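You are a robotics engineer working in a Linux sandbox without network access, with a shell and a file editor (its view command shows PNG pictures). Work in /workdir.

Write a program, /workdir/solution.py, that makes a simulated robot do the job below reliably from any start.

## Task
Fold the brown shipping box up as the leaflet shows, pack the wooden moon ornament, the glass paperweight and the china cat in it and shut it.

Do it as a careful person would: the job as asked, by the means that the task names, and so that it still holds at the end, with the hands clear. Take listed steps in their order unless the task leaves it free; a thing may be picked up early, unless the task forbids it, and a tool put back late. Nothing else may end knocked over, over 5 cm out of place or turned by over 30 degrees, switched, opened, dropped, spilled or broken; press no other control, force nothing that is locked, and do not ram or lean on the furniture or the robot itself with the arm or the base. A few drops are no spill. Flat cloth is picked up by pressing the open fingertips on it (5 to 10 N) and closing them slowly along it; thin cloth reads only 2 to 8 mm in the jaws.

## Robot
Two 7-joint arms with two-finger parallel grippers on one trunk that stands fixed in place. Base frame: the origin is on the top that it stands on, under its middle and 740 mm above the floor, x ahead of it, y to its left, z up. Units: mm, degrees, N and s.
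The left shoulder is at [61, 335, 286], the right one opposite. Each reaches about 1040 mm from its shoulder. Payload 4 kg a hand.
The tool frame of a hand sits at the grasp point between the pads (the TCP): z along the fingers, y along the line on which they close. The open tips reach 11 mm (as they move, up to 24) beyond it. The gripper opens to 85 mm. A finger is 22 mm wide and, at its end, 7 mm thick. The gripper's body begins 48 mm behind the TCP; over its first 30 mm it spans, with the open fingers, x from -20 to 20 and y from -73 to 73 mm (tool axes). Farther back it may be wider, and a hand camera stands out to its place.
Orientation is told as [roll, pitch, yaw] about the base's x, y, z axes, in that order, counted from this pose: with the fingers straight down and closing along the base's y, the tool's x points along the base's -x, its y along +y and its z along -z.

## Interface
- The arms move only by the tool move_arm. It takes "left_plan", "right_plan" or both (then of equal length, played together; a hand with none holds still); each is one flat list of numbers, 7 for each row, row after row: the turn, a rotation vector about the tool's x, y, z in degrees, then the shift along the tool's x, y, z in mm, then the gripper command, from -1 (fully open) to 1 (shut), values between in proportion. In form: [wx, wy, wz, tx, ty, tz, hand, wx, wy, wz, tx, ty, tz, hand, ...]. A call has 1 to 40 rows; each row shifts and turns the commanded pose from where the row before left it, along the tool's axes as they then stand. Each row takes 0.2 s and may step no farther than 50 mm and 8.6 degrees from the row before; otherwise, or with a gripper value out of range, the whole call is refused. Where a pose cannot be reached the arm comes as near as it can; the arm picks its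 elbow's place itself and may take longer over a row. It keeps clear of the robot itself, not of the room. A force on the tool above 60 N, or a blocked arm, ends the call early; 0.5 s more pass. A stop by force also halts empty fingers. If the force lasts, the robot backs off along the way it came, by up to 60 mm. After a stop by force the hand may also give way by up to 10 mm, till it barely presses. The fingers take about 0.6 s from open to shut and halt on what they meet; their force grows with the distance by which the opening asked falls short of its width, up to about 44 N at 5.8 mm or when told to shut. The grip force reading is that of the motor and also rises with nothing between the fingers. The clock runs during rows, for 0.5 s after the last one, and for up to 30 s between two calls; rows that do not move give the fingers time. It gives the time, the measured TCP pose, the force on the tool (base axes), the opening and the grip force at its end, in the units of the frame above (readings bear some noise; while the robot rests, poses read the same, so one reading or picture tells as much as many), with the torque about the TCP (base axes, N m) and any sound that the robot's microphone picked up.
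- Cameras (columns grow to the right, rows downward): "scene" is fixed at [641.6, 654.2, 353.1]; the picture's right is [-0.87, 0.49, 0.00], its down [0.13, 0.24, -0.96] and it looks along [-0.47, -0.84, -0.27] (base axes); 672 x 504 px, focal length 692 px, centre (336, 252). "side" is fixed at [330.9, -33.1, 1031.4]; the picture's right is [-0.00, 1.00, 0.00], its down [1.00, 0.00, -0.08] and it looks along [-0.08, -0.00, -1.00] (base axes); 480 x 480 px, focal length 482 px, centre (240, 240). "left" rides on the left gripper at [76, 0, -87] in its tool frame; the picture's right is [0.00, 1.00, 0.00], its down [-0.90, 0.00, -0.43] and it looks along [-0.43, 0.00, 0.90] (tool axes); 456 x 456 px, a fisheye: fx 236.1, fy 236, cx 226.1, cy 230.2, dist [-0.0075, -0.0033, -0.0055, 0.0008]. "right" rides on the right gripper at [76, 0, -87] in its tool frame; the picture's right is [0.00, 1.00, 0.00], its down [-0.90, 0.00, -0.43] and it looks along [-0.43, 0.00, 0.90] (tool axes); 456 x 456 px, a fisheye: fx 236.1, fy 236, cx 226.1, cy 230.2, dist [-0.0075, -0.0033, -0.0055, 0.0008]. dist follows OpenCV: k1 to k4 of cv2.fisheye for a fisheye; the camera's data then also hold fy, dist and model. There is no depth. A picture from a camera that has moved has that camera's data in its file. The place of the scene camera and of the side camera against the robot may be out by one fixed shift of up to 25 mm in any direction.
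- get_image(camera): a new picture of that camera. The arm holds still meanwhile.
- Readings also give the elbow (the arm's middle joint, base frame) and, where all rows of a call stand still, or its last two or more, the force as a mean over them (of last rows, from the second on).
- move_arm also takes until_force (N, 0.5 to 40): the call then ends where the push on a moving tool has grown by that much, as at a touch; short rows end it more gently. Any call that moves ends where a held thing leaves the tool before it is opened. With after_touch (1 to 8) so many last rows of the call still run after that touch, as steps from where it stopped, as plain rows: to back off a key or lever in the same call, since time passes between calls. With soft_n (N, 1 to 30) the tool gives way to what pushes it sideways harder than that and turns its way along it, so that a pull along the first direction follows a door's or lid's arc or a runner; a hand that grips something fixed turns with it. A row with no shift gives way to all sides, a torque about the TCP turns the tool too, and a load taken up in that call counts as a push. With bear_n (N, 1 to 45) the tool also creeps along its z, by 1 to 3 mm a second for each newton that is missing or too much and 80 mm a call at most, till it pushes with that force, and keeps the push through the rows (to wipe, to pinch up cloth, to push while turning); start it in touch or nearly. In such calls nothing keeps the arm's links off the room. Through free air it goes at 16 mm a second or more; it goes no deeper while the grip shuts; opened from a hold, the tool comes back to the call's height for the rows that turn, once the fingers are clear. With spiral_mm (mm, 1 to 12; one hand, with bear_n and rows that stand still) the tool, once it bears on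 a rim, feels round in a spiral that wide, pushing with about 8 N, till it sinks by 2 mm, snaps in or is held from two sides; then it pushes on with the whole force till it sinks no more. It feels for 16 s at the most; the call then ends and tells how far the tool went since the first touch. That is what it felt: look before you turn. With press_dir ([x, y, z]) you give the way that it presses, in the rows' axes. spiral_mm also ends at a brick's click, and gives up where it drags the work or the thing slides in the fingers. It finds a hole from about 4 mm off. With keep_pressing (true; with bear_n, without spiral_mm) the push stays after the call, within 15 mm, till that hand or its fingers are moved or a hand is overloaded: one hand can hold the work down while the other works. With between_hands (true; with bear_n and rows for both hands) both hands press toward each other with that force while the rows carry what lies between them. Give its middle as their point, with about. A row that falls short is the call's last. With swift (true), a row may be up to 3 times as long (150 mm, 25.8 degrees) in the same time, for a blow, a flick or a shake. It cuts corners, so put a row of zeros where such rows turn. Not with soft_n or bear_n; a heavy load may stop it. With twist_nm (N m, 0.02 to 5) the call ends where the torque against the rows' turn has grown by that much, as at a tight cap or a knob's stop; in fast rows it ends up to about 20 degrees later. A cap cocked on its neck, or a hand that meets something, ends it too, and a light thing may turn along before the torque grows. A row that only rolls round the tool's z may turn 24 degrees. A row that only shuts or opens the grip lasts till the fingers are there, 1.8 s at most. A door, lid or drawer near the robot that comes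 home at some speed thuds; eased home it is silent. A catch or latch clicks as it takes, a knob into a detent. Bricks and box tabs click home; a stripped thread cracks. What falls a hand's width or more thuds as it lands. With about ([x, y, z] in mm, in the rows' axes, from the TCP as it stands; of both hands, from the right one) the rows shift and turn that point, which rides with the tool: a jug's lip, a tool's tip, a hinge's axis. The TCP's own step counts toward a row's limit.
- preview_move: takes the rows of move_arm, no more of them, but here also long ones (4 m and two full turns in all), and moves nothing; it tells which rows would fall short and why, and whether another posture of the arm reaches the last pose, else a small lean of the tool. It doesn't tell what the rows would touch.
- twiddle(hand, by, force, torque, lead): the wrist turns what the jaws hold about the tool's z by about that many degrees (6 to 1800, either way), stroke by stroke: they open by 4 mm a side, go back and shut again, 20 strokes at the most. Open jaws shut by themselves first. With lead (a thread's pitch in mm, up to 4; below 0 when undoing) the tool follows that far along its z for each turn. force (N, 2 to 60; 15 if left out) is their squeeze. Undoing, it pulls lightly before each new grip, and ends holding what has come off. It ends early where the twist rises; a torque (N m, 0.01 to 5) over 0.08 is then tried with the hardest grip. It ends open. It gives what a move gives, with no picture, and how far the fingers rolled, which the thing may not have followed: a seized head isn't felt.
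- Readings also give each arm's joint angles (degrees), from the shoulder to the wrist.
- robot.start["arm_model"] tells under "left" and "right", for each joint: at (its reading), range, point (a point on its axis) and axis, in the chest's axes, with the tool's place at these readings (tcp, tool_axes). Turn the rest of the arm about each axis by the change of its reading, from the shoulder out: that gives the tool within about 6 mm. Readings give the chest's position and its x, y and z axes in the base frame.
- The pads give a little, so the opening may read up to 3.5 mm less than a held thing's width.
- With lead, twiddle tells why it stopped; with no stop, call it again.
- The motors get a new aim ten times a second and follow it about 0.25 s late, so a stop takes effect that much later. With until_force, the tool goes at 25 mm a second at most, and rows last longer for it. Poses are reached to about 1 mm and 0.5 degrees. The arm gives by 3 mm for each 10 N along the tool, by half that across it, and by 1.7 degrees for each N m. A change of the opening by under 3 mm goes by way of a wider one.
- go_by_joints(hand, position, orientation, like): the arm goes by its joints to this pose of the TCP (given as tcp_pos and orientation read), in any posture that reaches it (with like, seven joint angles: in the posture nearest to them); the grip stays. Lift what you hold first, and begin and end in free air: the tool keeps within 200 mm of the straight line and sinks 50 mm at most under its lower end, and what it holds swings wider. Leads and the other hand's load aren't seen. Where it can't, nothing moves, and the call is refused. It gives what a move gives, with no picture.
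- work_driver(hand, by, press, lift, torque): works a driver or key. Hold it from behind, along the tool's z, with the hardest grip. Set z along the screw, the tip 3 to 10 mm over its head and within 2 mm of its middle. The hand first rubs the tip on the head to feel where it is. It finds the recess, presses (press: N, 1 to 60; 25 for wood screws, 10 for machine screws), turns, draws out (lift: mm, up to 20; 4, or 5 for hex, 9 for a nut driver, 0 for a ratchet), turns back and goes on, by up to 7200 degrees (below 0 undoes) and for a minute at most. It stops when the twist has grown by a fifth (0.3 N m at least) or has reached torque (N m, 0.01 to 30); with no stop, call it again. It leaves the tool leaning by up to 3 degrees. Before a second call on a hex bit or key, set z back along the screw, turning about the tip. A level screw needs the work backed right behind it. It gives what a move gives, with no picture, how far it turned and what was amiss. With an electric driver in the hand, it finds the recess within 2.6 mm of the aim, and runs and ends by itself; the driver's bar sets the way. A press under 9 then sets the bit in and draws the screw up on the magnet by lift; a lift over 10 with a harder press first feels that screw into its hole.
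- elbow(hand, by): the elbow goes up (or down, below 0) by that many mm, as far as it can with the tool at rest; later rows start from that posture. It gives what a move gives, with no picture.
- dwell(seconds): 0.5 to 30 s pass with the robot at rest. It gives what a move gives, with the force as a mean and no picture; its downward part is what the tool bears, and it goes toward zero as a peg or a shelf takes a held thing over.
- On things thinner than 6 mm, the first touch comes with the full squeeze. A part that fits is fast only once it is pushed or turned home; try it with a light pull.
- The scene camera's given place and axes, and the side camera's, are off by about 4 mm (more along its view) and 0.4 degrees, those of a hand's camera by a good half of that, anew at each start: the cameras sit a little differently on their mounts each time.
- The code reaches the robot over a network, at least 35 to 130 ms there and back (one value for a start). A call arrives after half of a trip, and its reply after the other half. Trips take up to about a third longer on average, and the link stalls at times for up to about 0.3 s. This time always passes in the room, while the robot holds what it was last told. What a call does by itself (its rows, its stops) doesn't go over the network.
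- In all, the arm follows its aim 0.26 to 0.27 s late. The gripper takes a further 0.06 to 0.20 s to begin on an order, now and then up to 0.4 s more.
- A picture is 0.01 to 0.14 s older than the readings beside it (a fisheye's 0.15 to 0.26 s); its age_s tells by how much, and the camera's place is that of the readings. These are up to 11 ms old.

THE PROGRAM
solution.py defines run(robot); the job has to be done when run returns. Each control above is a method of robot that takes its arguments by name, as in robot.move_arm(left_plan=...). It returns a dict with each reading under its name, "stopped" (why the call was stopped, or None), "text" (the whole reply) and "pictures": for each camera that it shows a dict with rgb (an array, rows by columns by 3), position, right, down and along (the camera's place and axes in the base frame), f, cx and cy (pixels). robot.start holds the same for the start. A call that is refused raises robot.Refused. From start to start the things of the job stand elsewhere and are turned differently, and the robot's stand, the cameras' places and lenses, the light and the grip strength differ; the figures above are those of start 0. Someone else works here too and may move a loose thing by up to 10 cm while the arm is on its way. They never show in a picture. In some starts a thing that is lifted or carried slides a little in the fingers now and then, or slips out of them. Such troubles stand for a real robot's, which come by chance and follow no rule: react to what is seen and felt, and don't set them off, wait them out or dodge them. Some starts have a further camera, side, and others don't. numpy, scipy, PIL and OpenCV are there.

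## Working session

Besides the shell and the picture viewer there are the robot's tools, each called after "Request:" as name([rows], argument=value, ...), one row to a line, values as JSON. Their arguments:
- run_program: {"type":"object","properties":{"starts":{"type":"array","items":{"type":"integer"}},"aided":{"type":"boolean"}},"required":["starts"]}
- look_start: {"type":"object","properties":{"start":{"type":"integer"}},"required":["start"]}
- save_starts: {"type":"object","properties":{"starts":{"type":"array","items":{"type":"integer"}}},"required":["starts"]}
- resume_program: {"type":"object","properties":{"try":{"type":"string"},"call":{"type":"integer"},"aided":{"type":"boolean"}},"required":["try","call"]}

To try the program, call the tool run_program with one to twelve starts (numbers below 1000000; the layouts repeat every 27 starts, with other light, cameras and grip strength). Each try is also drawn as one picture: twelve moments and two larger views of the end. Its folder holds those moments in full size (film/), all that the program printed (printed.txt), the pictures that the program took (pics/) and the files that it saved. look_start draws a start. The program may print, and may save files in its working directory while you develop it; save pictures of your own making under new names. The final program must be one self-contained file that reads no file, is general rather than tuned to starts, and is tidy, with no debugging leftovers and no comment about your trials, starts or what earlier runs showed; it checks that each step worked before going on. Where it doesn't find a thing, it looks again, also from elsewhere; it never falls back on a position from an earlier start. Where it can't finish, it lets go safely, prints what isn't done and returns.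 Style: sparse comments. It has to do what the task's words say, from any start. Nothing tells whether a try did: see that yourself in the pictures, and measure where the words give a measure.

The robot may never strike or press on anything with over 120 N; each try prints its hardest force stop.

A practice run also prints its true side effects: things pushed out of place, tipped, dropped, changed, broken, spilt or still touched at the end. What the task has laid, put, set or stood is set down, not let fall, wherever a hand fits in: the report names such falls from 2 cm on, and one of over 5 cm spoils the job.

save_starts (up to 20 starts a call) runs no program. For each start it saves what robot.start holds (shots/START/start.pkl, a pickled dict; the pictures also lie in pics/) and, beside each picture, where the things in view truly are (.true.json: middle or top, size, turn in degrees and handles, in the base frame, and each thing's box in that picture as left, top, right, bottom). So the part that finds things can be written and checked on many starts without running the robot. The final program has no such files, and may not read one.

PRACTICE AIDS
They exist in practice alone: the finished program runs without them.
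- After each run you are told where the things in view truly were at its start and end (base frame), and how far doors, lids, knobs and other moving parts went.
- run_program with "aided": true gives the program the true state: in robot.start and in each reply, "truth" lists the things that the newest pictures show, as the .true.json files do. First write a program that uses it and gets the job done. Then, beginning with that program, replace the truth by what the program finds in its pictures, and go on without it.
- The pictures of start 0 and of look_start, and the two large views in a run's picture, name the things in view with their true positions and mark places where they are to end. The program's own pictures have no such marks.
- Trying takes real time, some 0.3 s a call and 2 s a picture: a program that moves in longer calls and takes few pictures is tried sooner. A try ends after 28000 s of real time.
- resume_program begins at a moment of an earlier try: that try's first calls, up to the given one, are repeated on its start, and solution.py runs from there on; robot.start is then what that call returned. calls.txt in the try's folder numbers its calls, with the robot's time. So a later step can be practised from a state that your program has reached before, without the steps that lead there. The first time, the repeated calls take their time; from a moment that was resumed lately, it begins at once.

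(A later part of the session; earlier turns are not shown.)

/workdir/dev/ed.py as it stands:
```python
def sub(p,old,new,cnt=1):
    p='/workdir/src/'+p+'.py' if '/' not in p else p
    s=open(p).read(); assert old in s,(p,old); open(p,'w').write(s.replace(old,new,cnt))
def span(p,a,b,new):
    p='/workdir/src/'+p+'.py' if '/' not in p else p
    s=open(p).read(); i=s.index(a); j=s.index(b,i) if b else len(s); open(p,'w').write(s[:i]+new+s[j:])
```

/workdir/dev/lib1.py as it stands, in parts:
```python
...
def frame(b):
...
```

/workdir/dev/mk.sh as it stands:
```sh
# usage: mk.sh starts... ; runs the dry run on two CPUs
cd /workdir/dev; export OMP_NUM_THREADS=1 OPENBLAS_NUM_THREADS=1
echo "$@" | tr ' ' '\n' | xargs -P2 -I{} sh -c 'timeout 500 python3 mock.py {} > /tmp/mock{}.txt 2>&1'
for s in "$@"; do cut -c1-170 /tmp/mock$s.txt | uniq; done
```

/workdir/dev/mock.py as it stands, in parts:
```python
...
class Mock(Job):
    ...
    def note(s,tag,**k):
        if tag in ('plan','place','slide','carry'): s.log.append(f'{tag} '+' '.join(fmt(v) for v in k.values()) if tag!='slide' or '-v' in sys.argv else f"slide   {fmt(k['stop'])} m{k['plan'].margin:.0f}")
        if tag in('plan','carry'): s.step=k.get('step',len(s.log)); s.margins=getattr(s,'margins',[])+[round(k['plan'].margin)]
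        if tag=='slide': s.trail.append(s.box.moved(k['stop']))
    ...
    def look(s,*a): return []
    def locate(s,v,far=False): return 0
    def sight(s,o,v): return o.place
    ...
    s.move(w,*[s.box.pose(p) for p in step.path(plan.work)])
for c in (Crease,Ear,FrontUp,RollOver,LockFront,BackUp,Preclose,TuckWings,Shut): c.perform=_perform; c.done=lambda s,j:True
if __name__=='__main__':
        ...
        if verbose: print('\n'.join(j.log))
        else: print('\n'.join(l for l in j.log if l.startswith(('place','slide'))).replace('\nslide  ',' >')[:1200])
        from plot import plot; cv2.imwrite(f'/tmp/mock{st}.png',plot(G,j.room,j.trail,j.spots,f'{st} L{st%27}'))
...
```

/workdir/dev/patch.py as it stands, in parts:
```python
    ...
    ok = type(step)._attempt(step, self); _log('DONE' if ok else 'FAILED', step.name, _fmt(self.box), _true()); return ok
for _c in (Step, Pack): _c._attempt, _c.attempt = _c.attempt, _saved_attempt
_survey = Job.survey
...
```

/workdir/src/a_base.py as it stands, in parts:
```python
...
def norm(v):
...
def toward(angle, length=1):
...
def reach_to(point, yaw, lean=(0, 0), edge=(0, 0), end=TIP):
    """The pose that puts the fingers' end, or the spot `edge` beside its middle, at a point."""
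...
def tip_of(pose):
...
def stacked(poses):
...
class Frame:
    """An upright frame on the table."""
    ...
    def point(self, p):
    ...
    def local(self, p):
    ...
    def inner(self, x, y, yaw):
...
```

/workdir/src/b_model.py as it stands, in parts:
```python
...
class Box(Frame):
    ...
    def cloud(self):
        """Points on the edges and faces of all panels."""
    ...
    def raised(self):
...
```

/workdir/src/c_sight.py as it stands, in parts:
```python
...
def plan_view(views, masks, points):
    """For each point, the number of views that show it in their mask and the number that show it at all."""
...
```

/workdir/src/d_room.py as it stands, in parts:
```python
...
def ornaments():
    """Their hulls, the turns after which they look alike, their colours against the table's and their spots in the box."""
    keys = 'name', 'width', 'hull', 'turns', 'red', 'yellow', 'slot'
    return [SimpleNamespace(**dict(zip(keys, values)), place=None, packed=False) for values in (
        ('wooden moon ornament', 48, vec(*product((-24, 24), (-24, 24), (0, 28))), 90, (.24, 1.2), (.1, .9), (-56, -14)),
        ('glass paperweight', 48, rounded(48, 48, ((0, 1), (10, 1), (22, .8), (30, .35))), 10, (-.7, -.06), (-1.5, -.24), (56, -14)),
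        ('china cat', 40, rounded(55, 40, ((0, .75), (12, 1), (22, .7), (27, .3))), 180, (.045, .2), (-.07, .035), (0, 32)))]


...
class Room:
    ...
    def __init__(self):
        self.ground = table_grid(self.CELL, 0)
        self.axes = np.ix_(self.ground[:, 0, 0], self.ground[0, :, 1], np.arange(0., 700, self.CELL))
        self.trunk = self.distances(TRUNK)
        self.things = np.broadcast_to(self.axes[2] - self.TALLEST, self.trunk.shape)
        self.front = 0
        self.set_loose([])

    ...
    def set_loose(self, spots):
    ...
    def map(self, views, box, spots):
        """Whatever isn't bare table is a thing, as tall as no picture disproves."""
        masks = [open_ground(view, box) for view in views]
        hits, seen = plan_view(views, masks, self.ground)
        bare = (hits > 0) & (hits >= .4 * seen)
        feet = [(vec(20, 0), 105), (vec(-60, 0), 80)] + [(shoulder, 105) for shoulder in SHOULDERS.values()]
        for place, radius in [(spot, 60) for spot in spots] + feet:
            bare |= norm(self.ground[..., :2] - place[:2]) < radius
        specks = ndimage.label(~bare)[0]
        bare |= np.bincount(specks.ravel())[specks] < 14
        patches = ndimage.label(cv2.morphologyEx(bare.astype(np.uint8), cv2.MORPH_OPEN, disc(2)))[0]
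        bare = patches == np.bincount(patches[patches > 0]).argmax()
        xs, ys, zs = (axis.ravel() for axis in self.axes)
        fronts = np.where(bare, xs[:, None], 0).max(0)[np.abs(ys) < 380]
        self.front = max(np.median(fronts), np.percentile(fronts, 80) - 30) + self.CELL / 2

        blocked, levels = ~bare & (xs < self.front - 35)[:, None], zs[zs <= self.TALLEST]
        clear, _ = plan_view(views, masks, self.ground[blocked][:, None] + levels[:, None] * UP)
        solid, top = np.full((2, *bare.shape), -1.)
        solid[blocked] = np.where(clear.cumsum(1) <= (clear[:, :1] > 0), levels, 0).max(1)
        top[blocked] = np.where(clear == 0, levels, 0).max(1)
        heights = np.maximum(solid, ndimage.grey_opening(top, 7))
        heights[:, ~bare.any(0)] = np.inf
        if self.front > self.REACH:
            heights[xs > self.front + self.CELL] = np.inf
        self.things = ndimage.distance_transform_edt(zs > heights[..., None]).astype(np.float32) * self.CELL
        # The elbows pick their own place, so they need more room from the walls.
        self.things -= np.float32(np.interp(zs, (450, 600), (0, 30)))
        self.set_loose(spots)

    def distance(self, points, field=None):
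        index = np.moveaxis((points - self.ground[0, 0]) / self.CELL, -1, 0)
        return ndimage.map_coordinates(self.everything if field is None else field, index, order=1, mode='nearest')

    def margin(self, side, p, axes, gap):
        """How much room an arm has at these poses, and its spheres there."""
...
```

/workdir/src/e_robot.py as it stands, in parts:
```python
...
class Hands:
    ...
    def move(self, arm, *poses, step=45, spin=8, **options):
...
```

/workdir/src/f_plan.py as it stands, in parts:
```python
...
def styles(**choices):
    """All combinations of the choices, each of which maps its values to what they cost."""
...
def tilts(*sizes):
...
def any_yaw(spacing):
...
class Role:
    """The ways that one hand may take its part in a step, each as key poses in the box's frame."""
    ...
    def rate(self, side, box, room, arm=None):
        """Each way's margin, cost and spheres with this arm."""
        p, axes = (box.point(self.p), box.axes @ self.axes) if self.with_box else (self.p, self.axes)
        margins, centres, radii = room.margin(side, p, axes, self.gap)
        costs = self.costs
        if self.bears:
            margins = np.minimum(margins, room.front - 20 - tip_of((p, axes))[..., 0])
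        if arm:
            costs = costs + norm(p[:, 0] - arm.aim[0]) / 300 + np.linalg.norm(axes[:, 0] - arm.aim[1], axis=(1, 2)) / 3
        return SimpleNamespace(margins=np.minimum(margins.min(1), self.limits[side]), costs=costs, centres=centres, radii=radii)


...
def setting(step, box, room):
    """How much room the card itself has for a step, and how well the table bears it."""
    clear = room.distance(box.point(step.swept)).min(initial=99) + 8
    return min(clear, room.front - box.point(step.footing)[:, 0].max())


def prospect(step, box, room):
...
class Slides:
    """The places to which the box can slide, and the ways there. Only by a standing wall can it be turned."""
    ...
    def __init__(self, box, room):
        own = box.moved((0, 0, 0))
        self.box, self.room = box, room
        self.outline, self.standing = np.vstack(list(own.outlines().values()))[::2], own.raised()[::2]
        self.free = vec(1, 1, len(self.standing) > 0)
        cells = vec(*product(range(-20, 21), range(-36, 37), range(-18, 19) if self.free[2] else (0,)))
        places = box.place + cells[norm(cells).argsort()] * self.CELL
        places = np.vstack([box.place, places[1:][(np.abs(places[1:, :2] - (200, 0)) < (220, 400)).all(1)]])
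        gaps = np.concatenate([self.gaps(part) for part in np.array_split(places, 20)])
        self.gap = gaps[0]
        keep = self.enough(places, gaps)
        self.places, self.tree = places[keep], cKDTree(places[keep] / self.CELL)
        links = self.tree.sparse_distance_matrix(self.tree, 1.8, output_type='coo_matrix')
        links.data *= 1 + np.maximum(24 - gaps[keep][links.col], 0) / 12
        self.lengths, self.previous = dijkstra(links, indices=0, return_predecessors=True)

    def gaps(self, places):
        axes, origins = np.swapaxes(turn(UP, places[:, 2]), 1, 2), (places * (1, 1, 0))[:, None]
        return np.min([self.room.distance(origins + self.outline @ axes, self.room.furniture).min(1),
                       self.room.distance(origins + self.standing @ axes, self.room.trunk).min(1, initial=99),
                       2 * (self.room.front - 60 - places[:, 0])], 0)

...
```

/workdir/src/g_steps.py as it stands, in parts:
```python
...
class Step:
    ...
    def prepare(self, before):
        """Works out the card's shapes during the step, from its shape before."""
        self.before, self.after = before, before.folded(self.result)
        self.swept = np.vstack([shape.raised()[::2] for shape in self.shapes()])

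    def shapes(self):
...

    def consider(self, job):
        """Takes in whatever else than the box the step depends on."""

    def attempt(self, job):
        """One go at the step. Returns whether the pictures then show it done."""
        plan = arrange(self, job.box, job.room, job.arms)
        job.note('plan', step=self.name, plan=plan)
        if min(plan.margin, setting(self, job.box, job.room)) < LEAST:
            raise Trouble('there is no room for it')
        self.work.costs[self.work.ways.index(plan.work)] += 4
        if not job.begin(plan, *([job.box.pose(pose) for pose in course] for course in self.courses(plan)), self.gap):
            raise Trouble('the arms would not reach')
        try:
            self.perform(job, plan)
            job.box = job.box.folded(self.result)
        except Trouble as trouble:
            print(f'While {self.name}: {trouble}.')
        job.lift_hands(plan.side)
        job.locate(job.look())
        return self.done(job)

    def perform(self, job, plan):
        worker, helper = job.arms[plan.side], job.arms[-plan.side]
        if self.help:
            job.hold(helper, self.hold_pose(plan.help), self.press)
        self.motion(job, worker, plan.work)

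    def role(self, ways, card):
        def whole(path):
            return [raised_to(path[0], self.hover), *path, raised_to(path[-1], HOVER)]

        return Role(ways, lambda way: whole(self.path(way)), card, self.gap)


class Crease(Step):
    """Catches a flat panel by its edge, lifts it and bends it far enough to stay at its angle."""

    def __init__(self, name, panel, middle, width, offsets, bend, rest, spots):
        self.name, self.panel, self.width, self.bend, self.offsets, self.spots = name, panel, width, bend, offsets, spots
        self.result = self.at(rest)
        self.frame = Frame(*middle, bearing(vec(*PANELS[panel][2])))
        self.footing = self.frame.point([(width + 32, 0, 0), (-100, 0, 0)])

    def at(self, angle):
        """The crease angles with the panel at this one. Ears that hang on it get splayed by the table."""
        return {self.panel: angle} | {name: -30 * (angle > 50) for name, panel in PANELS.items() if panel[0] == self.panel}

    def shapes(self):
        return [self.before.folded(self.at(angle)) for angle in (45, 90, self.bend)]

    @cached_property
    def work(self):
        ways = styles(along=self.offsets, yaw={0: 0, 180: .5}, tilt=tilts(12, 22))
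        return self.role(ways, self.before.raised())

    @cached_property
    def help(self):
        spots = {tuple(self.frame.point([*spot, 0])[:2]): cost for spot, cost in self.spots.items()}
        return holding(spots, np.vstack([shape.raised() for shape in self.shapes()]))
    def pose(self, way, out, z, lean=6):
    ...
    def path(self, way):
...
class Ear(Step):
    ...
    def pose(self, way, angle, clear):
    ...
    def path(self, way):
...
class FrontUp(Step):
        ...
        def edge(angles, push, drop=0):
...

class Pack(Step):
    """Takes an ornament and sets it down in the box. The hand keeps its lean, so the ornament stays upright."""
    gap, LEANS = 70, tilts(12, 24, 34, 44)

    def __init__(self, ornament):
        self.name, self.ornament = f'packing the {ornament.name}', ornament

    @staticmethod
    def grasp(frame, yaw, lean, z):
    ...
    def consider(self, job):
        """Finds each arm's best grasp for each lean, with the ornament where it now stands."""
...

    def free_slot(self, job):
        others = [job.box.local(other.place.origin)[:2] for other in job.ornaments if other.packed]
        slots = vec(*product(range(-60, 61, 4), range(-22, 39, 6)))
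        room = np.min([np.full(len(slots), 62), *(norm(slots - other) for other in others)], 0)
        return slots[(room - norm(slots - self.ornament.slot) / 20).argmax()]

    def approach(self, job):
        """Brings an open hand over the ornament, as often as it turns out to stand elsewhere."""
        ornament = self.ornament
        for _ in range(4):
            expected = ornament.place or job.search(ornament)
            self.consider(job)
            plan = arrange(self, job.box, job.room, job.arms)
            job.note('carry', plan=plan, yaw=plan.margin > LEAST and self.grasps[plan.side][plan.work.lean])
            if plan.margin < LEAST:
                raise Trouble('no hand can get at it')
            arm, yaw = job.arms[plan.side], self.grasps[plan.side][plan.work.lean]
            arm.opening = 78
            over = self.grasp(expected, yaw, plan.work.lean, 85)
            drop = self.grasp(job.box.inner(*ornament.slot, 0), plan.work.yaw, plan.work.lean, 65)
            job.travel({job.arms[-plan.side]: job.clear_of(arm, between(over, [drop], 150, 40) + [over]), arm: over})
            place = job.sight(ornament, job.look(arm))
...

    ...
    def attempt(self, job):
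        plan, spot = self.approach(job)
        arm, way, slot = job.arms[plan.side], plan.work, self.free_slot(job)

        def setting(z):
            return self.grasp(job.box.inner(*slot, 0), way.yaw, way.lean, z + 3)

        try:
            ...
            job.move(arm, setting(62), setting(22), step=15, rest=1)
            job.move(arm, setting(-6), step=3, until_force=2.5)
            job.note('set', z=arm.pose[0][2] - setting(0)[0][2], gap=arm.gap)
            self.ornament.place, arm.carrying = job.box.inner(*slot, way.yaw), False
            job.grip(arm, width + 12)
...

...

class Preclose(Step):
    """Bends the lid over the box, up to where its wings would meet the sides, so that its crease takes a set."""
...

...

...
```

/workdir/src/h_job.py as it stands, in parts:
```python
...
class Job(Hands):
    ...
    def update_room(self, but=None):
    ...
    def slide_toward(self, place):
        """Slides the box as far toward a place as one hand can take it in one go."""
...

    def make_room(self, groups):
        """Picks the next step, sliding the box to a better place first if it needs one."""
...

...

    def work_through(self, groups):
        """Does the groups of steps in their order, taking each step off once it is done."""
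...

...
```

```bash
cd /workdir/dev; export PYTHONPATH=/workdir/dev; cat > /tmp/e3.py <<'E'
from ed import *
span('g_steps', "class Pack(Step):", "    def consider(self, job):\n        \"\"\"Finds each", '''class Carry(Step):
    """Takes an ornament and sets it down elsewhere. The hand keeps its lean, so the ornament stays upright."""
    gap, LEANS = 70, tilts(12, 24, 34, 44)

    @staticmethod
    def grasp(frame, yaw, lean, z):
        return frame.pose(reach_to((0, 0, z + 13 + abs(lean) / 7), yaw, toward(yaw, lean), end=10 * UP))

    def setting_down(self, frame, yaws, **options):
        return Role(styles(yaw=yaws, lean=self.LEANS), lambda way: [self.grasp(frame, way.yaw, way.lean, z) for z in (65, 3)],
                    gap=self.gap, **options)

''')
span('g_steps', "    def free_slot(self, job):", "    def approach(self, job):", '')
sub('g_steps', "drop = self.grasp(job.box.inner(*ornament.slot, 0), plan.work.yaw", "drop = self.grasp(self.goal(job), plan.work.yaw")
sub('g_steps', "        arm, way, slot = job.arms[plan.side], plan.work, self.free_slot(job)\n", "        arm, way = job.arms[plan.side], plan.work\n")
sub('g_steps', "return self.grasp(job.box.inner(*slot, 0), way.yaw, way.lean, z + 3)", "return self.grasp(self.goal(job), way.yaw, way.lean, z + 3)")
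sub('g_steps', "job.move(arm, setting(-6), step=3", "job.move(arm, setting(-8), step=3")
sub('g_steps', "job.box.inner(*slot, way.yaw), False", "self.goal(job).inner(0, 0, way.yaw + self.ornament.place.yaw - spot.yaw), False")
span('g_steps', "        job.locate(job.look())\n        return self.done(job)\n\n    def done(self, job):\n        place = self.ornament.place and", "class Preclose", '''        job.locate(job.look())
        done = bool(self.ornament.place and job.sight(self.ornament, job.views)) and self.done(job)
        job.update_room()
        return done


class SetAside(Carry):
    """Takes an ornament out of the way of the folding."""

    def __init__(self, ornament, spot, box):
        self.name, self.ornament, self.spot = f'setting the {ornament.name} aside', ornament, Frame(*spot, 0)
        self.work = self.setting_down(self.spot, any_yaw(45), with_box=False)

    def goal(self, job):
        return self.spot

    def done(self, job):
        return norm(self.ornament.place.origin - self.spot.origin) < 40


class Pack(Carry):
    def __init__(self, ornament):
        self.name, self.ornament = f'packing the {ornament.name}', ornament

    @cached_property
    def work(self):
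        slot = self.ornament.slot
        return self.setting_down(Frame(*slot, 0), any_yaw(180 if abs(slot[0]) > 20 else 90), card=self.before.raised())

    def goal(self, job):
        """The spot nearest to its own that the packed ornaments leave free."""
        others = [job.box.local(other.place.origin)[:2] for other in job.ornaments if other.packed]
        slots = vec(*product(range(-60, 61, 4), range(-22, 39, 6)))
        room = np.min([np.full(len(slots), 62), *(norm(slots - other) for other in others)], 0)
        return job.box.inner(*slots[(room - norm(slots - self.ornament.slot) / 20).argmax()], 0)

    def done(self, job):
        x, y = job.box.local(self.ornament.place.origin)[:2]
        self.ornament.packed = abs(x) < 70 and -40 < y < 52
        return self.ornament.packed


''')
sub('g_steps', "    def __init__(self, ornament, spot, box):", "    def __init__(self, ornament, spot):")
span('h_job', "    def make_room(self", "    def work_through", '''    def spare_spot(self, ornament):
        """A free spot within easy reach, as far from the middle of the table as it needs to be."""
        spots = vec(*product(range(-100, int(self.room.front) - 70, 30), range(-720, 721, 30), [8]))
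        self.update_room(ornament)
        free = np.minimum(self.room.distance(spots), cKDTree(self.box.cloud()).query(spots)[0])
        reach = np.max([self.room.margin(side, *stacked([reach_to(spot, yaw) for spot in spots]), WIDE)[0]
                        for side in self.arms for yaw in (-90, 0, 90, 180)], 0)
        self.update_room()
        value = np.minimum(norm(spots - (200, 0, 0)), 520) - norm(spots - ornament.place.origin) / 5
        return spots[(value + 10 * (np.minimum(free, 65) + np.minimum(reach, AMPLE))).argmax(), :2]

    def clear_the_way(self, groups, promise):
        """Sets the ornaments aside if it is they that leave the box no good place. Returns whether it did."""
        near = [thing for thing in self.ornaments if thing.place and not thing.packed and norm(thing.place.origin - 200 * X) < 440]
        if promise > 2 or not near or isinstance(groups[0][0], Carry):
            return False
        self.room.set_loose([thing.place.origin for thing in self.ornaments if thing.place and thing not in near])
        better = Slides(self.box, self.room).targets(groups)[0][1]
        self.note('clear', promise=promise, better=better)
        for thing in sorted(near, key=lambda thing: -norm(thing.place.origin)) if better > promise + 3 else ():
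            SetAside(thing, self.spare_spot(thing)).attempt(self)
        self.update_room()
        return better > promise + 3

    def make_room(self, groups):
        """Picks the next step, sliding the box to a better place first if it needs one."""
        def score(step):
            return prospect(step, self.box, self.room)

        for step in sum(groups, []):
            step.consider(self)
        now = max(map(score, groups[0]))
        targets = Slides(self.box, self.room).targets(groups) if now < FAIR else []
        if targets and self.clear_the_way(groups, max(now, targets[0][1])):
            return self.make_room(groups)
        for place, promise in targets[:4]:
            self.note('place', place=place, promise=promise, now=now, step=groups[0][0].name)
            slides = 0
            while slides < 7 and promise > now + 2 and self.slide_toward(place):
                slides += 1
                off = norm((place - self.box.place) * (1, 1, 2 * (len(self.box.raised()) > 0)))
                if off < 6 or off < 25 and max(map(score, groups[0])) > min(FAIR, promise - 2):
                    break
            if slides:
                break
        return max(groups[0], key=score)

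''')
sub('/workdir/dev/patch.py', "for _c in (Step, Pack)", "for _c in (Step, Carry)")
sub('/workdir/dev/mock.py', "for c in (Crease,Ear,FrontUp,RollOver,LockFront,BackUp,Preclose,TuckWings,Shut)", "for c in (Crease,Ear,FrontUp,RollOver,LockFront,BackUp,Preclose,TuckWings,Shut)")
sub('/workdir/dev/mock.py', "if tag in ('plan','place','slide','carry')", "if tag in ('plan','place','slide','carry','clear')")
sub('/workdir/dev/mock.py', "l.startswith(('place','slide'))", "l.startswith(('place','slide','clear'))")
E
python3 /tmp/e3.py; grep -n "ornament.place.yaw - spot.yaw" ../src/g_steps.py; (time bash mk.sh 35 50) 2>&1 | tail -40
```

```text
535:            self.ornament.place, arm.carrying = self.goal(job).inner(0, 0, way.yaw + self.ornament.place.yaw - spot.yaw), False
Traceback (most recent call last):
  File "/workdir/dev/mock.py", line 2, in <module>
    from tv import *
  File "/workdir/dev/tv.py", line 3, in <module>
    from mont import mont
  File "/workdir/mont.py", line 1, in <module>
    import sys, cv2, numpy as np
ModuleNotFoundError: No module named 'cv2'
Traceback (most recent call last):
  File "/workdir/dev/mock.py", line 2, in <module>
    from tv import *
  File "/workdir/dev/tv.py", line 3, in <module>
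    from mont import mont
  File "/workdir/mont.py", line 1, in <module>
    import sys, cv2, numpy as np
ModuleNotFoundError: No module named 'cv2'

real	0m0.165s
user	0m0.202s
sys	0m0.069s
```

```bash
cd /workdir/dev; cat > e.py <<'E'
from ed import *
sub('d_room', "place=None, packed=False)", "place=None, packed=False, moves=0)")
sub('h_job', "        near = [thing for thing in self.ornaments if thing.place and not thing.packed and norm(thing.place.origin - 200 * X) < 440]\n",
"        loose = [thing for thing in self.ornaments if thing.place and not thing.packed]\n        near = [thing for thing in loose if norm(thing.place.origin - 200 * X) < 440 and thing.moves < 2]\n")
sub('h_job', "for thing in self.ornaments if thing.place and thing not in near])", "for thing in loose if all(thing is not other for other in near)])")
sub('h_job', "            SetAside(thing, self.spare_spot(thing)).attempt(self)\n", "            thing.moves += 1\n            SetAside(thing, self.spare_spot(thing)).attempt(self)\n")
E
python3 e.py; (time bash mk.sh 35 50) 2>&1 | tail -40
```

```text
The box is folded, packed and shut.
place (50,165,180) 2 -19 folding the right side up > (50,165,180) m20
place (60,185,190) 14 -3 folding the right front ear in > (60,185,190) m20
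place (94,185,170) 10 -8 folding the right front ear in > (94,185,170) m20
clear -12 16
place (144,-175,260) 16 -28 folding the right front ear in > (34,45,180) m20 > (34,5,180) m20 > (144,-175,260) m19
place (174,-125,243) 7 -68 folding the right front ear in > (174,-125,243) m20
place (238,-165,253) 15 -35 raising the front > (238,-165,253) m20
place (178,-145,233) 15 -18 creasing the right wing > (178,-145,233) m20
place (198,-205,288) 15 -66 tucking the wings in > (198,-205,288) m20
margins [20, 6, 18, 15, 12, 19, 20, 20, 9, 17, 20, 20, 20, 13, 18, 20, 19, 19, 19, 20, 18, 20]
worst [6, 4, 18, 7, -1, -1, 0, 21, 9, 17, 21, 33, 23, 11, 18, 23, -1, -1, -1, 24, 18, 27] rows 2687 cpu 247
== 50 23
Before folding the right front ear in: there is no room for it.
Stopped, as repeated tries failed. Not done: folding the right front ear in, raising the front, rolling the front over, locking the front, creasing the right wing, creasi
place (44,166,-173) 14 1 folding the right side up > (44,166,-173) m20
place (44,166,-178) 7 -0 folding the right side up > (44,166,-178) m20
place (54,186,-168) 14 -6 folding the right front ear in > (54,186,-168) m20
clear -0 13
place (40,6,-168) 13 -22 folding the right front ear in > (14,86,-168) m20 > (40,6,-168) m17
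place (150,-174,-108) 3 -30 folding the right front ear in > (150,-174,-108) m20
place (130,-134,-131) -11 -43 folding the right front ear in > (130,-134,-131) m20
place (130,-134,-131) -11 -11 folding the right front ear in
place (134,-134,-131) -11 -11 folding the right front ear in
place (124,-134,-131) -12 -11 folding the right front ear in
place (150,-114,-141) -12 -11 folding the right front ear in
place (130,-134,-131) -11 -11 folding the right front ear in
place (134,-134,-131) -11 -11 folding the right front ear in
place (124,-134,-131) -12 -11 folding the right front ear in
place (150,-114,-141) -12 -11 folding the right front ear in
place (130,-134,-131) -11 -11 folding the right front ear in
place (134,-134,-131) -11 -11 folding the right front ear in
place (124,-134,-131) -12 -11 folding the right front ear in
place (150,-114,-141) -12 -11 folding the
margins [20, 11, 18, 19, 20, 19, 16, 7, -9, -9, -9, -9, -9]
worst [23, 9, 6, 18, -1, -1, -1, 16, 7, 48] rows 1423 cpu 207

real	4m10.014s
user	4m7.613s
sys	0m2.542s
```

```bash
cd /workdir; python3 - <<'E'
import cv2,numpy as np
a=[cv2.imread(f'/tmp/mock{s}.png') for s in (35,50)]
cv2.imwrite('/workdir/m1.png',np.vstack(a) if a[0].shape[1]>a[0].shape[0] else np.hstack(a))
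E
cat dev/why.py | head -40
```

```text
from mock import *
NAMES=['tip','f1','f2','knuckle','cam']*2+['body','b110','b150','camera','w200','w255','wrist','fore1','fore2','fore3','elbow','up1','up2']
def limits(role,side,box,room):
    p,axes=(box.point(role.p),box.axes@role.axes) if role.with_box else (role.p,role.axes)
    C,r,slack=arm_at(side,p,axes,role.gap); d=room.distance(C)-r; m=np.minimum(d.min(-1),slack).min(1)
    out=[]
    for k in np.argsort(role.costs-np.minimum(m,25))[:2]:
        i,j=np.unravel_index(d[k].argmin(),d[k].shape); w=p[k]-WRIST*axes[k][...,2]; sp=norm(w-SHOULDERS[side])
        out.append(f'{fmt(role.ways[k])} c{role.costs[k]:.0f} slack {slack[k].min():.0f}@{slack[k].argmin()} span {sp.min():.0f}-{sp.max():.0f} {NAMES[j]}@{i} {d[k].min():.0f}')
    return ' | '.join(out)
def why(step,box,room):
    print(step.name,fmt(box.place) if hasattr(box,'place') else '', 'setting',round(setting(step,box,room)) if hasattr(step,'swept') else '',fmt(arrange(step,box,room)))
    for side in (1,-1):
        print('  W',side,limits(step.work,side,box,room))
        if step.help: print('  H',-side,limits(step.help,-side,box,room))
if __name__=='__main__':
    j=Mock(int(sys.argv[1])); j.survey(); steps=sum(all_steps(j.ornaments),[]); print('front',j.room.front)
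    for a in sys.argv[2:]:
        n,*p=a.split(','); why([s for s in steps if n in s.name][0],Box(*map(float,p)),j.room)
```

View /workdir/m1.png

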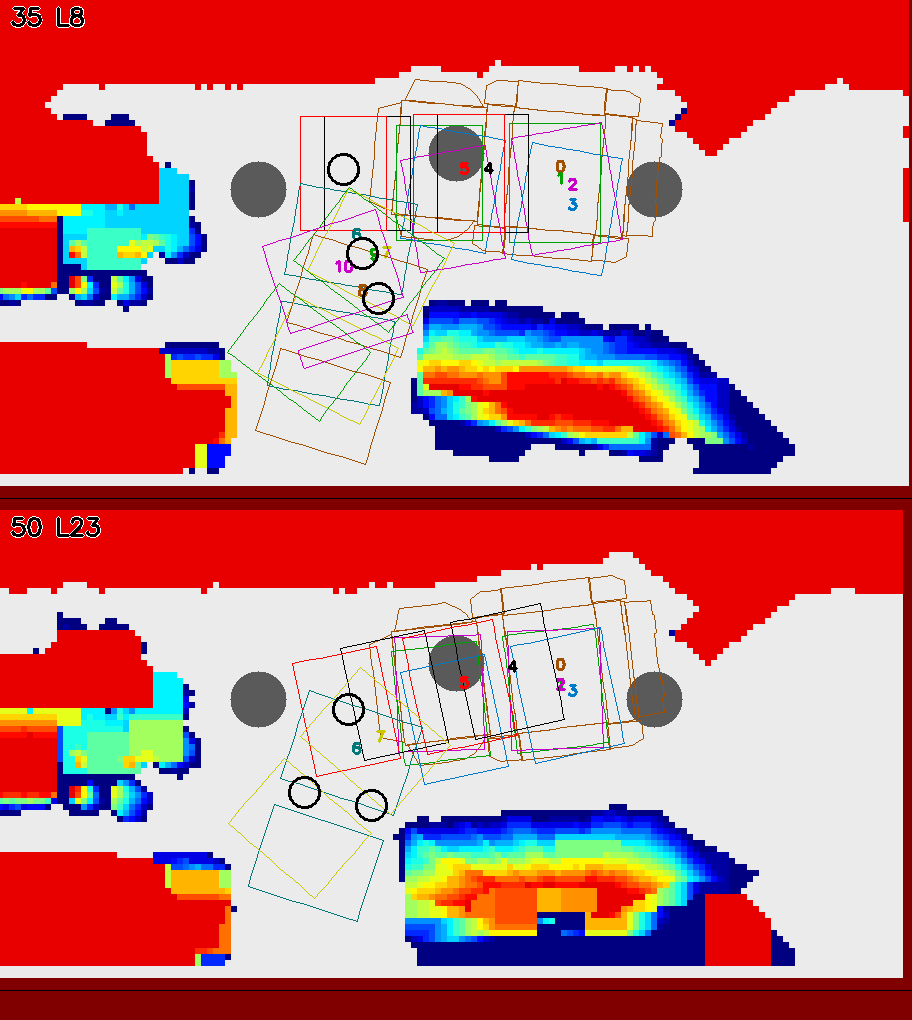

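```bash
cd /workdir/dev; AWAY="(200,480),(200,570),(290,520)" python3 why.py 50 "right front,150,-174,-108" "right front,130,-134,-131" "right front,174,-140,-117" "right front,200,-175,-110" "right front,260,-215,-95" "right front,300,-235,-90" 2>&1 | cut -c1-260; ls ../shots/23/pics ../shots/23
```

```text
front 545.0
folding the right front ear in (150,-174,-108) setting 35 {score=-43 margin=-40 side=1 work={yaw=270 lean=(-0,-14)} help={spot=(0,220) yaw=90 lean=(0,0)}}
  W 1 {yaw=270 lean=(-0,-14)} c2 slack 37@3 span 519-615 elbow@2 -40 | {yaw=180 lean=(-0,-14)} c2 slack -22@0 span 520-614 elbow@2 -42
  H -1 {spot=(0,220) yaw=0 lean=(-14,14)} c2 slack 28@1 span 426-446 wrist@0 45 | {spot=(0,220) yaw=90 lean=(-14,14)} c2 slack 41@1 span 426-446 wrist@0 45
  W -1 {yaw=90 lean=(-0,-26)} c5 slack -61@5 span 183-239 camera@0 -50 | {yaw=270 lean=(-0,-26)} c5 slack -61@5 span 183-239 w255@2 -32
  H 1 {spot=(0,220) yaw=0 lean=(0,0)} c0 slack 51@0 span 647-664 camera@1 38 | {spot=(0,220) yaw=90 lean=(0,0)} c0 slack 51@0 span 647-664 cam@1 71
folding the right front ear in (130,-134,-131) setting 46 {score=-11 margin=-9 side=-1 work={yaw=180 lean=(-0,-14)} help={spot=(0,220) yaw=90 lean=(0,0)}}
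  W 1 {yaw=90 lean=(0,0)} c2 slack 32@3 span 458-541 fore3@1 -25 | {yaw=270 lean=(0,0)} c2 slack 28@4 span 458-541 fore3@1 -25
  H -1 {spot=(0,220) yaw=90 lean=(-14,14)} c2 slack 34@1 span 356-380 cam@1 25 | {spot=(0,220) yaw=90 lean=(-20,0)} c2 slack 32@1 span 341-367 camera@1 53
  W -1 {yaw=180 lean=(-0,-14)} c2 slack -7@5 span 237-292 wrist@3 -9 | {yaw=270 lean=(-0,-14)} c2 slack -6@5 span 238-292 wrist@3 -13
  H 1 {spot=(0,220) yaw=0 lean=(0,0)} c0 slack 44@0 span 654-671 knuckle@1 60 | {spot=(0,220) yaw=180 lean=(0,0)} c0 slack 40@0 span 654-671 knuckle@1 60
folding the right front ear in (174,-140,-117) setting 12 {score=-7 margin=-5 side=1 work={yaw=270 lean=(0,0)} help={spot=(0,220) yaw=270 lean=(0,0)}}
  W 1 {yaw=270 lean=(0,0)} c2 slack 35@3 span 488-576 w255@1 -5 | {yaw=90 lean=(0,0)} c2 slack 35@3 span 488-576 cam@0 -31
  H -1 {spot=(0,220) yaw=0 lean=(0,20)} c2 slack 38@1 span 414-436 camera@1 25 | {spot=(0,220) yaw=90 lean=(-14,14)} c2 slack 42@1 span 438-458 wrist@0 28
  W -1 {yaw=90 lean=(-0,-26)} c5 slack -24@5 span 220-277 w255@1 -5 | {yaw=270 lean=(-0,-26)} c5 slack -24@5 span 220-277 w255@1 -5
  H 1 {spot=(0,220) yaw=0 lean=(0,0)} c0 slack 47@0 span 651-668 camera@1 45 | {spot=(0,220) yaw=90 lean=(0,0)} c0 slack 47@0 span 651-668 cam@1 67
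folding the right front ear in (200,-175,-110) setting 21 {score=-43 margin=-41 side=1 work={yaw=180 lean=(-0,-14)} help={spot=(0,220) yaw=180 lean=(0,0)}}
  W 1 {yaw=180 lean=(-0,-14)} c2 slack -21@3 span 510-602 b110@0 -41 | {yaw=270 lean=(-0,-14)} c2 slack 35@3 span 508-602 knuckle@0 -43
  H -1 {spot=(0,220) yaw=90 lean=(-14,-14)} c2 slack 27@1 span 352-376 w200@1 59 | {spot=(0,220) yaw=90 lean=(-20,0)} c2 slack 39@1 span 430-450 camera@0 39
  W -1 {yaw=90 lean=(-0,-26)} c5 slack -90@5 span 154-208 cam@0 -46 | {yaw=270 lean=(-0,-26)} c5 slack -90@5 span 154-208 knuckle@6 -33
  H 1 {spot=(0,-150) yaw=0 lean=(0,0)} c0 slack 31@1 span 456-480 fore3@1 31 | {spot=(0,-150) yaw=90 lean=(0,0)} c0 slack 31@1 span 456-480 fore3@1 31
folding the right front ear in (260,-215,-95) setting 28 {score=-36 margin=-32 side=1 work={yaw=90 lean=(0,0)} help={spot=(0,-150) yaw=0 lean=(-14,-14)}}
  W 1 {yaw=90 lean=(0,0)} c2 slack 14@0 span 610-701 w255@2 -32 | {yaw=90 lean=(10,10)} c3 slack -52@0 span 679-767 w200@2 -1
  H -1 {spot=(-55,190) yaw=0 lean=(0,0)} c1 slack 29@1 span 426-451 knuckle@0 47 | {spot=(55,190) yaw=180 lean=(0,0)} c1 slack 25@1 span 390-418 w200@1 46
  W -1 {yaw=90 lean=(10,10)} c3 slack -102@2 span 142-243 w200@2 -1 | {yaw=270 lean=(10,10)} c3 slack -102@2 span 142-243 camera@2 -51
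  H 1 {spot=(0,30) yaw=270 lean=(0,0)} c1 slack 40@0 span 596-614 knuckle@1 80 | {spot=(0,30) yaw=0 lean=(0,0)} c1 slack 45@1 span 596-614 camera@1 81
folding the right front ear in (300,-235,-90) setting 50 {score=-37 margin=-31 side=1 work={yaw=90 lean=(0,0)} help={spot=(-60,-150) yaw=270 lean=(-14,-14)}}
  W 1 {yaw=90 lean=(0,0)} c2 slack -22@0 span 646-737 w255@2 10 | {yaw=270 lean=(0,0)} c2 slack -22@0 span 646-737 camera@2 -29
  H -1 {spot=(0,220) yaw=270 lean=(-14,-14)} c2 slack 26@0 span 419-440 b110@0 29 | {spot=(0,30) yaw=90 lean=(-14,14)} c3 slack 37@1 span 393-415 w200@1 59
  W -1 {yaw=90 lean=(10,10)} c3 slack -46@2 span 198-292 camera@5 -13 | {yaw=270 lean=(10,10)} c3 slack -46@2 span 198-292 camera@2 -5
  H 1 {spot=(0,30) yaw=270 lean=(0,0)} c1 slack 42@0 span 628-646 knuckle@1 88 | {spot=(0,30) yaw=0 lean=(0,0)} c1 slack 48@1 span 628-646 camera@1 42
../shots/23:
pics
start.pkl

../shots/23/pics:
000_left.json
000_left.png
000_left.true.json
000_right.json
000_right.png
000_right.true.json
000_scene.json
000_scene.png
000_scene.true.json
000_side.json
000_side.png
000_side.true.json
```

View /workdir/shots/23/pics/000_scene.png

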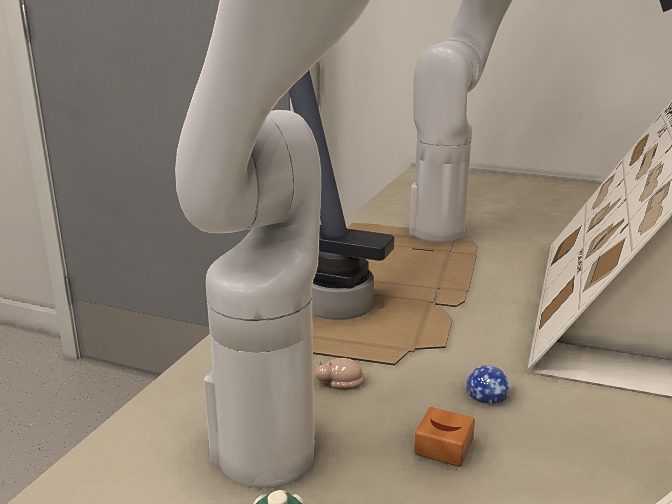

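```bash
cd /workdir; python3 - <<'E'
import cv2,numpy as np,glob,os
B=[3,5,6,7,8,10,12,15,16,18,19,20,22,23,24]
ims=[]
for s in B:
    f=[p for p in (f'shots/{s}/pics/000_side.png',f'shots/{s+27}/pics/000_side.png') if os.path.exists(p)]
    im=cv2.imread(f[0]) if f else cv2.imread(f'shots/{s}/pics/000_scene.png')
    im=cv2.resize(im,(300,300)); cv2.putText(im,str(s),(5,25),0,.9,(0,0,255),2); ims.append(im)
cv2.imwrite('m1.png',np.vstack([np.hstack(ims[i:i+5]) for i in (0,5,10)]))
E
```

```text
(no output)
```

View /workdir/m1.png

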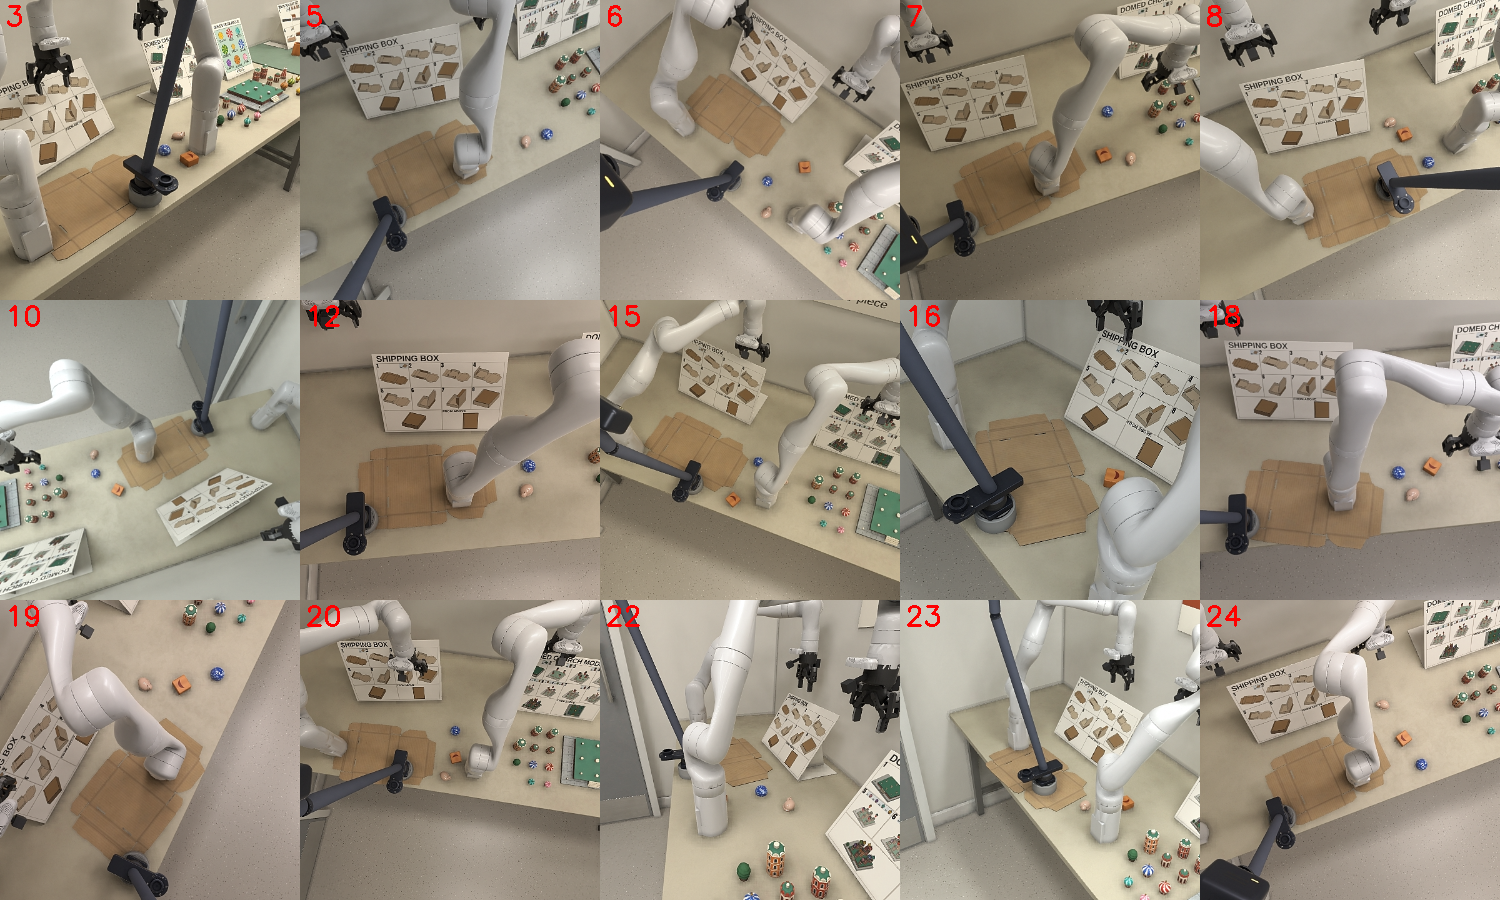

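```bash
cd /workdir/dev; cat > e.py <<'E'
from ed import *
sub('d_room', "        self.front = 0\n", "        self.rear = self.front = 0\n")
span('d_room', "        fronts = np.where(bare", "        clear, _ = plan_view(views, masks, self.ground[blocked]", '''        rears, fronts = (np.where(bare, sign * xs[:, None], 0).max(0)[np.abs(ys) < 380] for sign in (-1, 1))
        self.rear = -np.median(rears)
        self.front = max(np.median(fronts), np.percentile(fronts, 80) - 30) + self.CELL / 2
        wall_ahead = self.front > self.REACH

        inland = (xs < self.front - 35) & ((xs > self.rear + 35) | ~wall_ahead)
        blocked, levels = ~bare & inland[:, None], zs[zs <= self.TALLEST]
''')
sub('d_room', "        if self.front > self.REACH:\n            heights[xs >", "        if wall_ahead:\n            heights[xs >")
sub('d_room', "    def distance(self, points", '''    def on_table(self, x):
        """How far this is from the table's nearer edge."""
        return np.minimum(self.front - x, x - self.rear)

    def distance(self, points''')
sub('f_plan', "room.front - 20 - tip_of((p, axes))[..., 0])", "room.on_table(tip_of((p, axes))[..., 0]) - 20)")
sub('f_plan', "room.front - box.point(step.footing)[:, 0].max())", "room.on_table(box.point(step.footing)[:, 0]).min())")
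sub('f_plan', "2 * (self.room.front - 60 - places[:, 0])]", "2 * (self.room.on_table(places[:, 0]) - 60)]")
sub('h_job', "range(-100, int(self.room.front) - 70, 30)", "range(int(self.room.rear) + 70, int(self.room.front) - 70, 30)")
E
python3 e.py; grep -n "def table_grid" -A8 ../src/c_sight.py; grep -n "front" plot.py; (time bash mk.sh 35 50) 2>&1 | tail -40
```

```text
104:def table_grid(cell, z):
105-    xs, ys = np.arange(-250, 700, cell), np.arange(-1000, 1001, cell)
106-    return np.stack(np.broadcast_arrays(xs[:, None], ys[None, :], float(z)), -1)
107-
108-
109-def find_box(views, shape, yaws=range(0, 360, 3)):
110-    """Where the box's plan matches the card-coloured part of the table best, and how well."""
111-    cell, half = 5, 70
112-    grid = table_grid(cell, 3)
6:    cv2.line(im,P((room.front,-1000)),P((room.front,1000)),(0,0,0),1)
== 35 8
The box is folded, packed and shut.
place (30,135,145) 13 -36 folding the right side up > (30,135,145) m20
place (-30,175,190) 15 -36 folding the right front ear in > (10,175,185) m10 > (-30,175,190) m19
place (80,135,140) 4 -44 raising the front > (80,135,140) m14
place (80,155,120) 15 -7 rolling the front over > (80,155,120) m20
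place (100,155,90) 14 -50 creasing the right wing > (100,155,90) m20
place (140,25,90) 15 -19 creasing the left wing > (140,25,90) m20
clear -2 16
place (330,-235,60) 16 -85 creasing the flap > (330,-235,60) m20
place (310,-255,0) 16 -12 tucking the wings in > (310,-255,0) m20
margins [20, 16, 20, 17, 20, 20, 7, 20, 20, 20, 20, 12, 20, 20, 20, 20, 19, 20, 19, 20, 19, 20]
worst [4, 16, 24, 10, 17, 14, 7, 21, 10, 10, 21, -1, -1, 0, 27, -18, -1, 0, -1, 20, 19, 19] rows 2788 cpu 145
== 50 23
While packing the china cat: there is no free way for the hands.
Stopped, as repeated tries failed. Not done: packing the china cat, creasing the lid, tucking the wings in, shutting the lid.
place (40,166,-173) 14 1 folding the right side up > (40,166,-173) m20
place (40,126,-211) 15 -5 folding the right side up > (40,126,-211) m19
place (16,-14,-256) 15 6 folding the right front ear in > (16,-14,-256) m18
place (16,26,-286) 15 -21 folding the right front ear in > (16,26,-286) m18
place (-4,36,-246) 15 -7 raising the front > (-4,36,-246) m20
clear -15 -15
place (26,36,-286) -15 -38 rolling the front over > (26,36,-286) m20
place (26,36,-288) 3 0 locking the front > (26,36,-288) m20
place (-20,-24,-388) 16 -63 creasing the right wing > (6,-4,-318) m9 > (6,-4,-328) m9 > (6,-4,-348) m10 > (6,-4,-358) m19 > (-20,-24,-388) m10
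clear -2 -1
place (0,36,-253) -2 -16 raising the back > (0,-4,-368) m11 > (0,-4,-358) m11 > (0,-4,-348) m15 > (0,-4,-338) m15 > (0,36,-253) m1
place (0,-14,-253) 16 -33 packing the wooden moon ornament > (0,-14,-253) m11
place (20,16,-273) 14 -13 packing the glass paperweight > (20,6,-263) m12 > (20,16,-273) m20
place (20,-4,-158) -10 -31 packing the china cat > (0,16,-233) m16 > (20,-4,-158) m-4
place (20,-4,-158) -10 -10 packing the china cat
place (20,-4,-160) -11 -10 packing the china cat
place (20,-4,-155) -11 -10 packing the china cat
place (10,
margins [20, 17, 20, 20, 17, 20, 18, -5, 16, 20, 19, 18, 2, 18, 17, -9, -9, -9, -9, -9]
worst [24, 5, 6, 5, 21, 17, 20, 7, -5, 4, 18, 19, 1, -18, 0, -9, -1, -1, -1, -1, -1] rows 3302 cpu 227

real	3m47.764s
user	6m6.700s
sys	0m1.478s
```

```bash
cd /workdir/dev; cat > e.py <<'E'
from ed import *
sub('g_steps', "        self.swept = np.vstack([shape.raised()[::2] for shape in self.shapes()])\n",
 "        inside = vec(*product(range(-80, 81, 40), (-60, 0, 60), [10]))\n        self.swept = np.vstack([inside, *(shape.raised()[::2] for shape in self.shapes())])\n")
E
python3 e.py; (time bash mk.sh 35 50) 2>&1 | tail -40
```

```text
clear -2 16
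place (330,-235,60) 16 -85 creasing the flap > (330,-235,60) m20
place (310,-255,0) 16 -12 tucking the wings in > (310,-255,0) m20
margins [20, 16, 20, 17, 20, 20, 7, 20, 20, 20, 20, 12, 20, 20, 20, 20, 19, 20, 19, 20, 19, 20]
worst [4, 16, 24, 10, 17, 14, 7, 21, 10, 10, 21, -1, -1, 0, 27, -18, -1, 0, -1, 20, 19, 19] rows 2788 cpu 145
== 50 23
Before raising the front: there is no room for it.
Stopped, as repeated tries failed. Not done: raising the front, rolling the front over, locking the front, creasing the right wing, creasing the left wing, creasing the f
place (40,166,-173) 14 1 folding the right side up > (40,166,-173) m20
place (40,126,-211) 15 -5 folding the right side up > (40,126,-211) m19
place (40,156,-211) 15 6 folding the right front ear in > (40,156,-211) m20
place (-40,176,-171) 15 -24 folding the right front ear in > (-40,176,-171) m12
clear -30 -30
place (-60,156,-191) -30 -51 raising the front > (-60,156,-191) m19
clear -30 -30
place (-60,156,-191) -30 -30 raising the front
place (-64,156,-191) -30 -30 raising the front
place (-54,156,-191) -31 -30 raising the front
place (-40,156,-196) -32 -30 raising the front
clear -30 -30
place (-60,156,-191) -30 -30 raising the front
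place (-64,156,-191) -30 -30 raising the front
place (-54,156,-191) -31 -30 raising the front
place (-40,156,-196) -32 -30 raising the front
clear -30 -30
place (-60,156,-191) -30 -30 raising the front
place (-64,156,-191) -30 -30 raising the front
place (-54,156,-191) -31 -30 raising the front
place (-40,156,-196) -32 -30 raising the front
clear -30 -30
place (-60,156,-191) -30 -30 raising the front
place (-64,156,-191) -30 -30 raising the front
place (-54,156,-191) -31 -30 raising the front
place (-40,156,-196) -32 -30 raising the front
margins [20, 17, 20, 20, 20, 19, -999, -999, -999, -999, -999]
worst [24, 5, 6, -16, 11, 22, 17, 41] rows 849 cpu 71

real	2m26.449s
user	3m34.340s
sys	0m1.313s
```

```bash
cd /workdir/dev; cat > e.py <<'E'
from ed import *
sub('f_plan', "places[1:][(np.abs(places[1:, :2] - (200, 0)) < (220, 400)).all(1)]", "places[1:][(np.abs(places[1:, :2] - (170, 0)) < (250, 400)).all(1)]")
E
python3 e.py; (time bash mk.sh 50 47) 2>&1 | tail -40
```

```text
== 50 23
The box is folded, packed and shut.
place (40,166,-173) 14 1 folding the right side up > (40,166,-173) m20
place (40,126,-211) 15 -5 folding the right side up > (40,126,-211) m19
place (-20,136,-191) 15 6 folding the right front ear in > (-20,136,-191) m20
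place (-40,176,-171) 14 -32 folding the left back ear in > (-40,176,-171) m18
place (-40,156,-261) 16 -51 raising the front > (-20,196,-221) m12 > (-40,156,-261) m18
clear -9 -9
place (-56,156,-261) -9 -16 rolling the front over > (-56,156,-261) m18
place (-36,146,-141) 16 -4 locking the front > (-56,156,-191) m20 > (-36,146,-141) m19
place (-36,140,-181) 15 3 creasing the right wing > (-36,140,-181) m20
place (124,20,-261) 16 -26 creasing the right wing > (124,20,-261) m19
clear 2 17
place (324,-240,-291) 17 -97 creasing the flap > (324,-240,-291) m16
place (244,-210,-231) 17 -9 tucking the wings in > (244,-210,-231) m20
margins [20, 17, 20, 20, 20, 19, 20, -5, 20, 20, 20, 19, 20, 20, 20, 20, 19, 20, 19, 20, 20, 20]
worst [24, 5, 6, -16, 15, 18, 12, 18, -5, 19, 19, 22, -1, -1, -1, 26, 24, -1, -1, -1, 19, 21, 20] rows 3078 cpu 174
Traceback (most recent call last):
  File "/workdir/dev/mock.py", line 61, in <module>
    t0=time.time(); j=Mock(st); G['Job']=lambda r:j; print('==',st,st%27); run(None)
                      ~~~~^^^^
  File "/workdir/dev/mock.py", line 13, in __init__
    D,T=sv.load(start); s.start=start
        ~~~~~~~^^^^^^^
  File "/workdir/dev/sv.py", line 4, in load
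    D,T=pickle.load(open(f'/workdir/runs/048_start{s}/survey.pkl','rb')); return D,T
                    ~~~~^^^^^^^^^^^^^^^^^^^^^^^^^^^^^^^^^^^^^^^^^^^^^^^
FileNotFoundError: [Errno 2] No such file or directory: '/workdir/runs/048_start47/survey.pkl'

real	2m55.639s
user	2m55.709s
sys	0m0.835s
```

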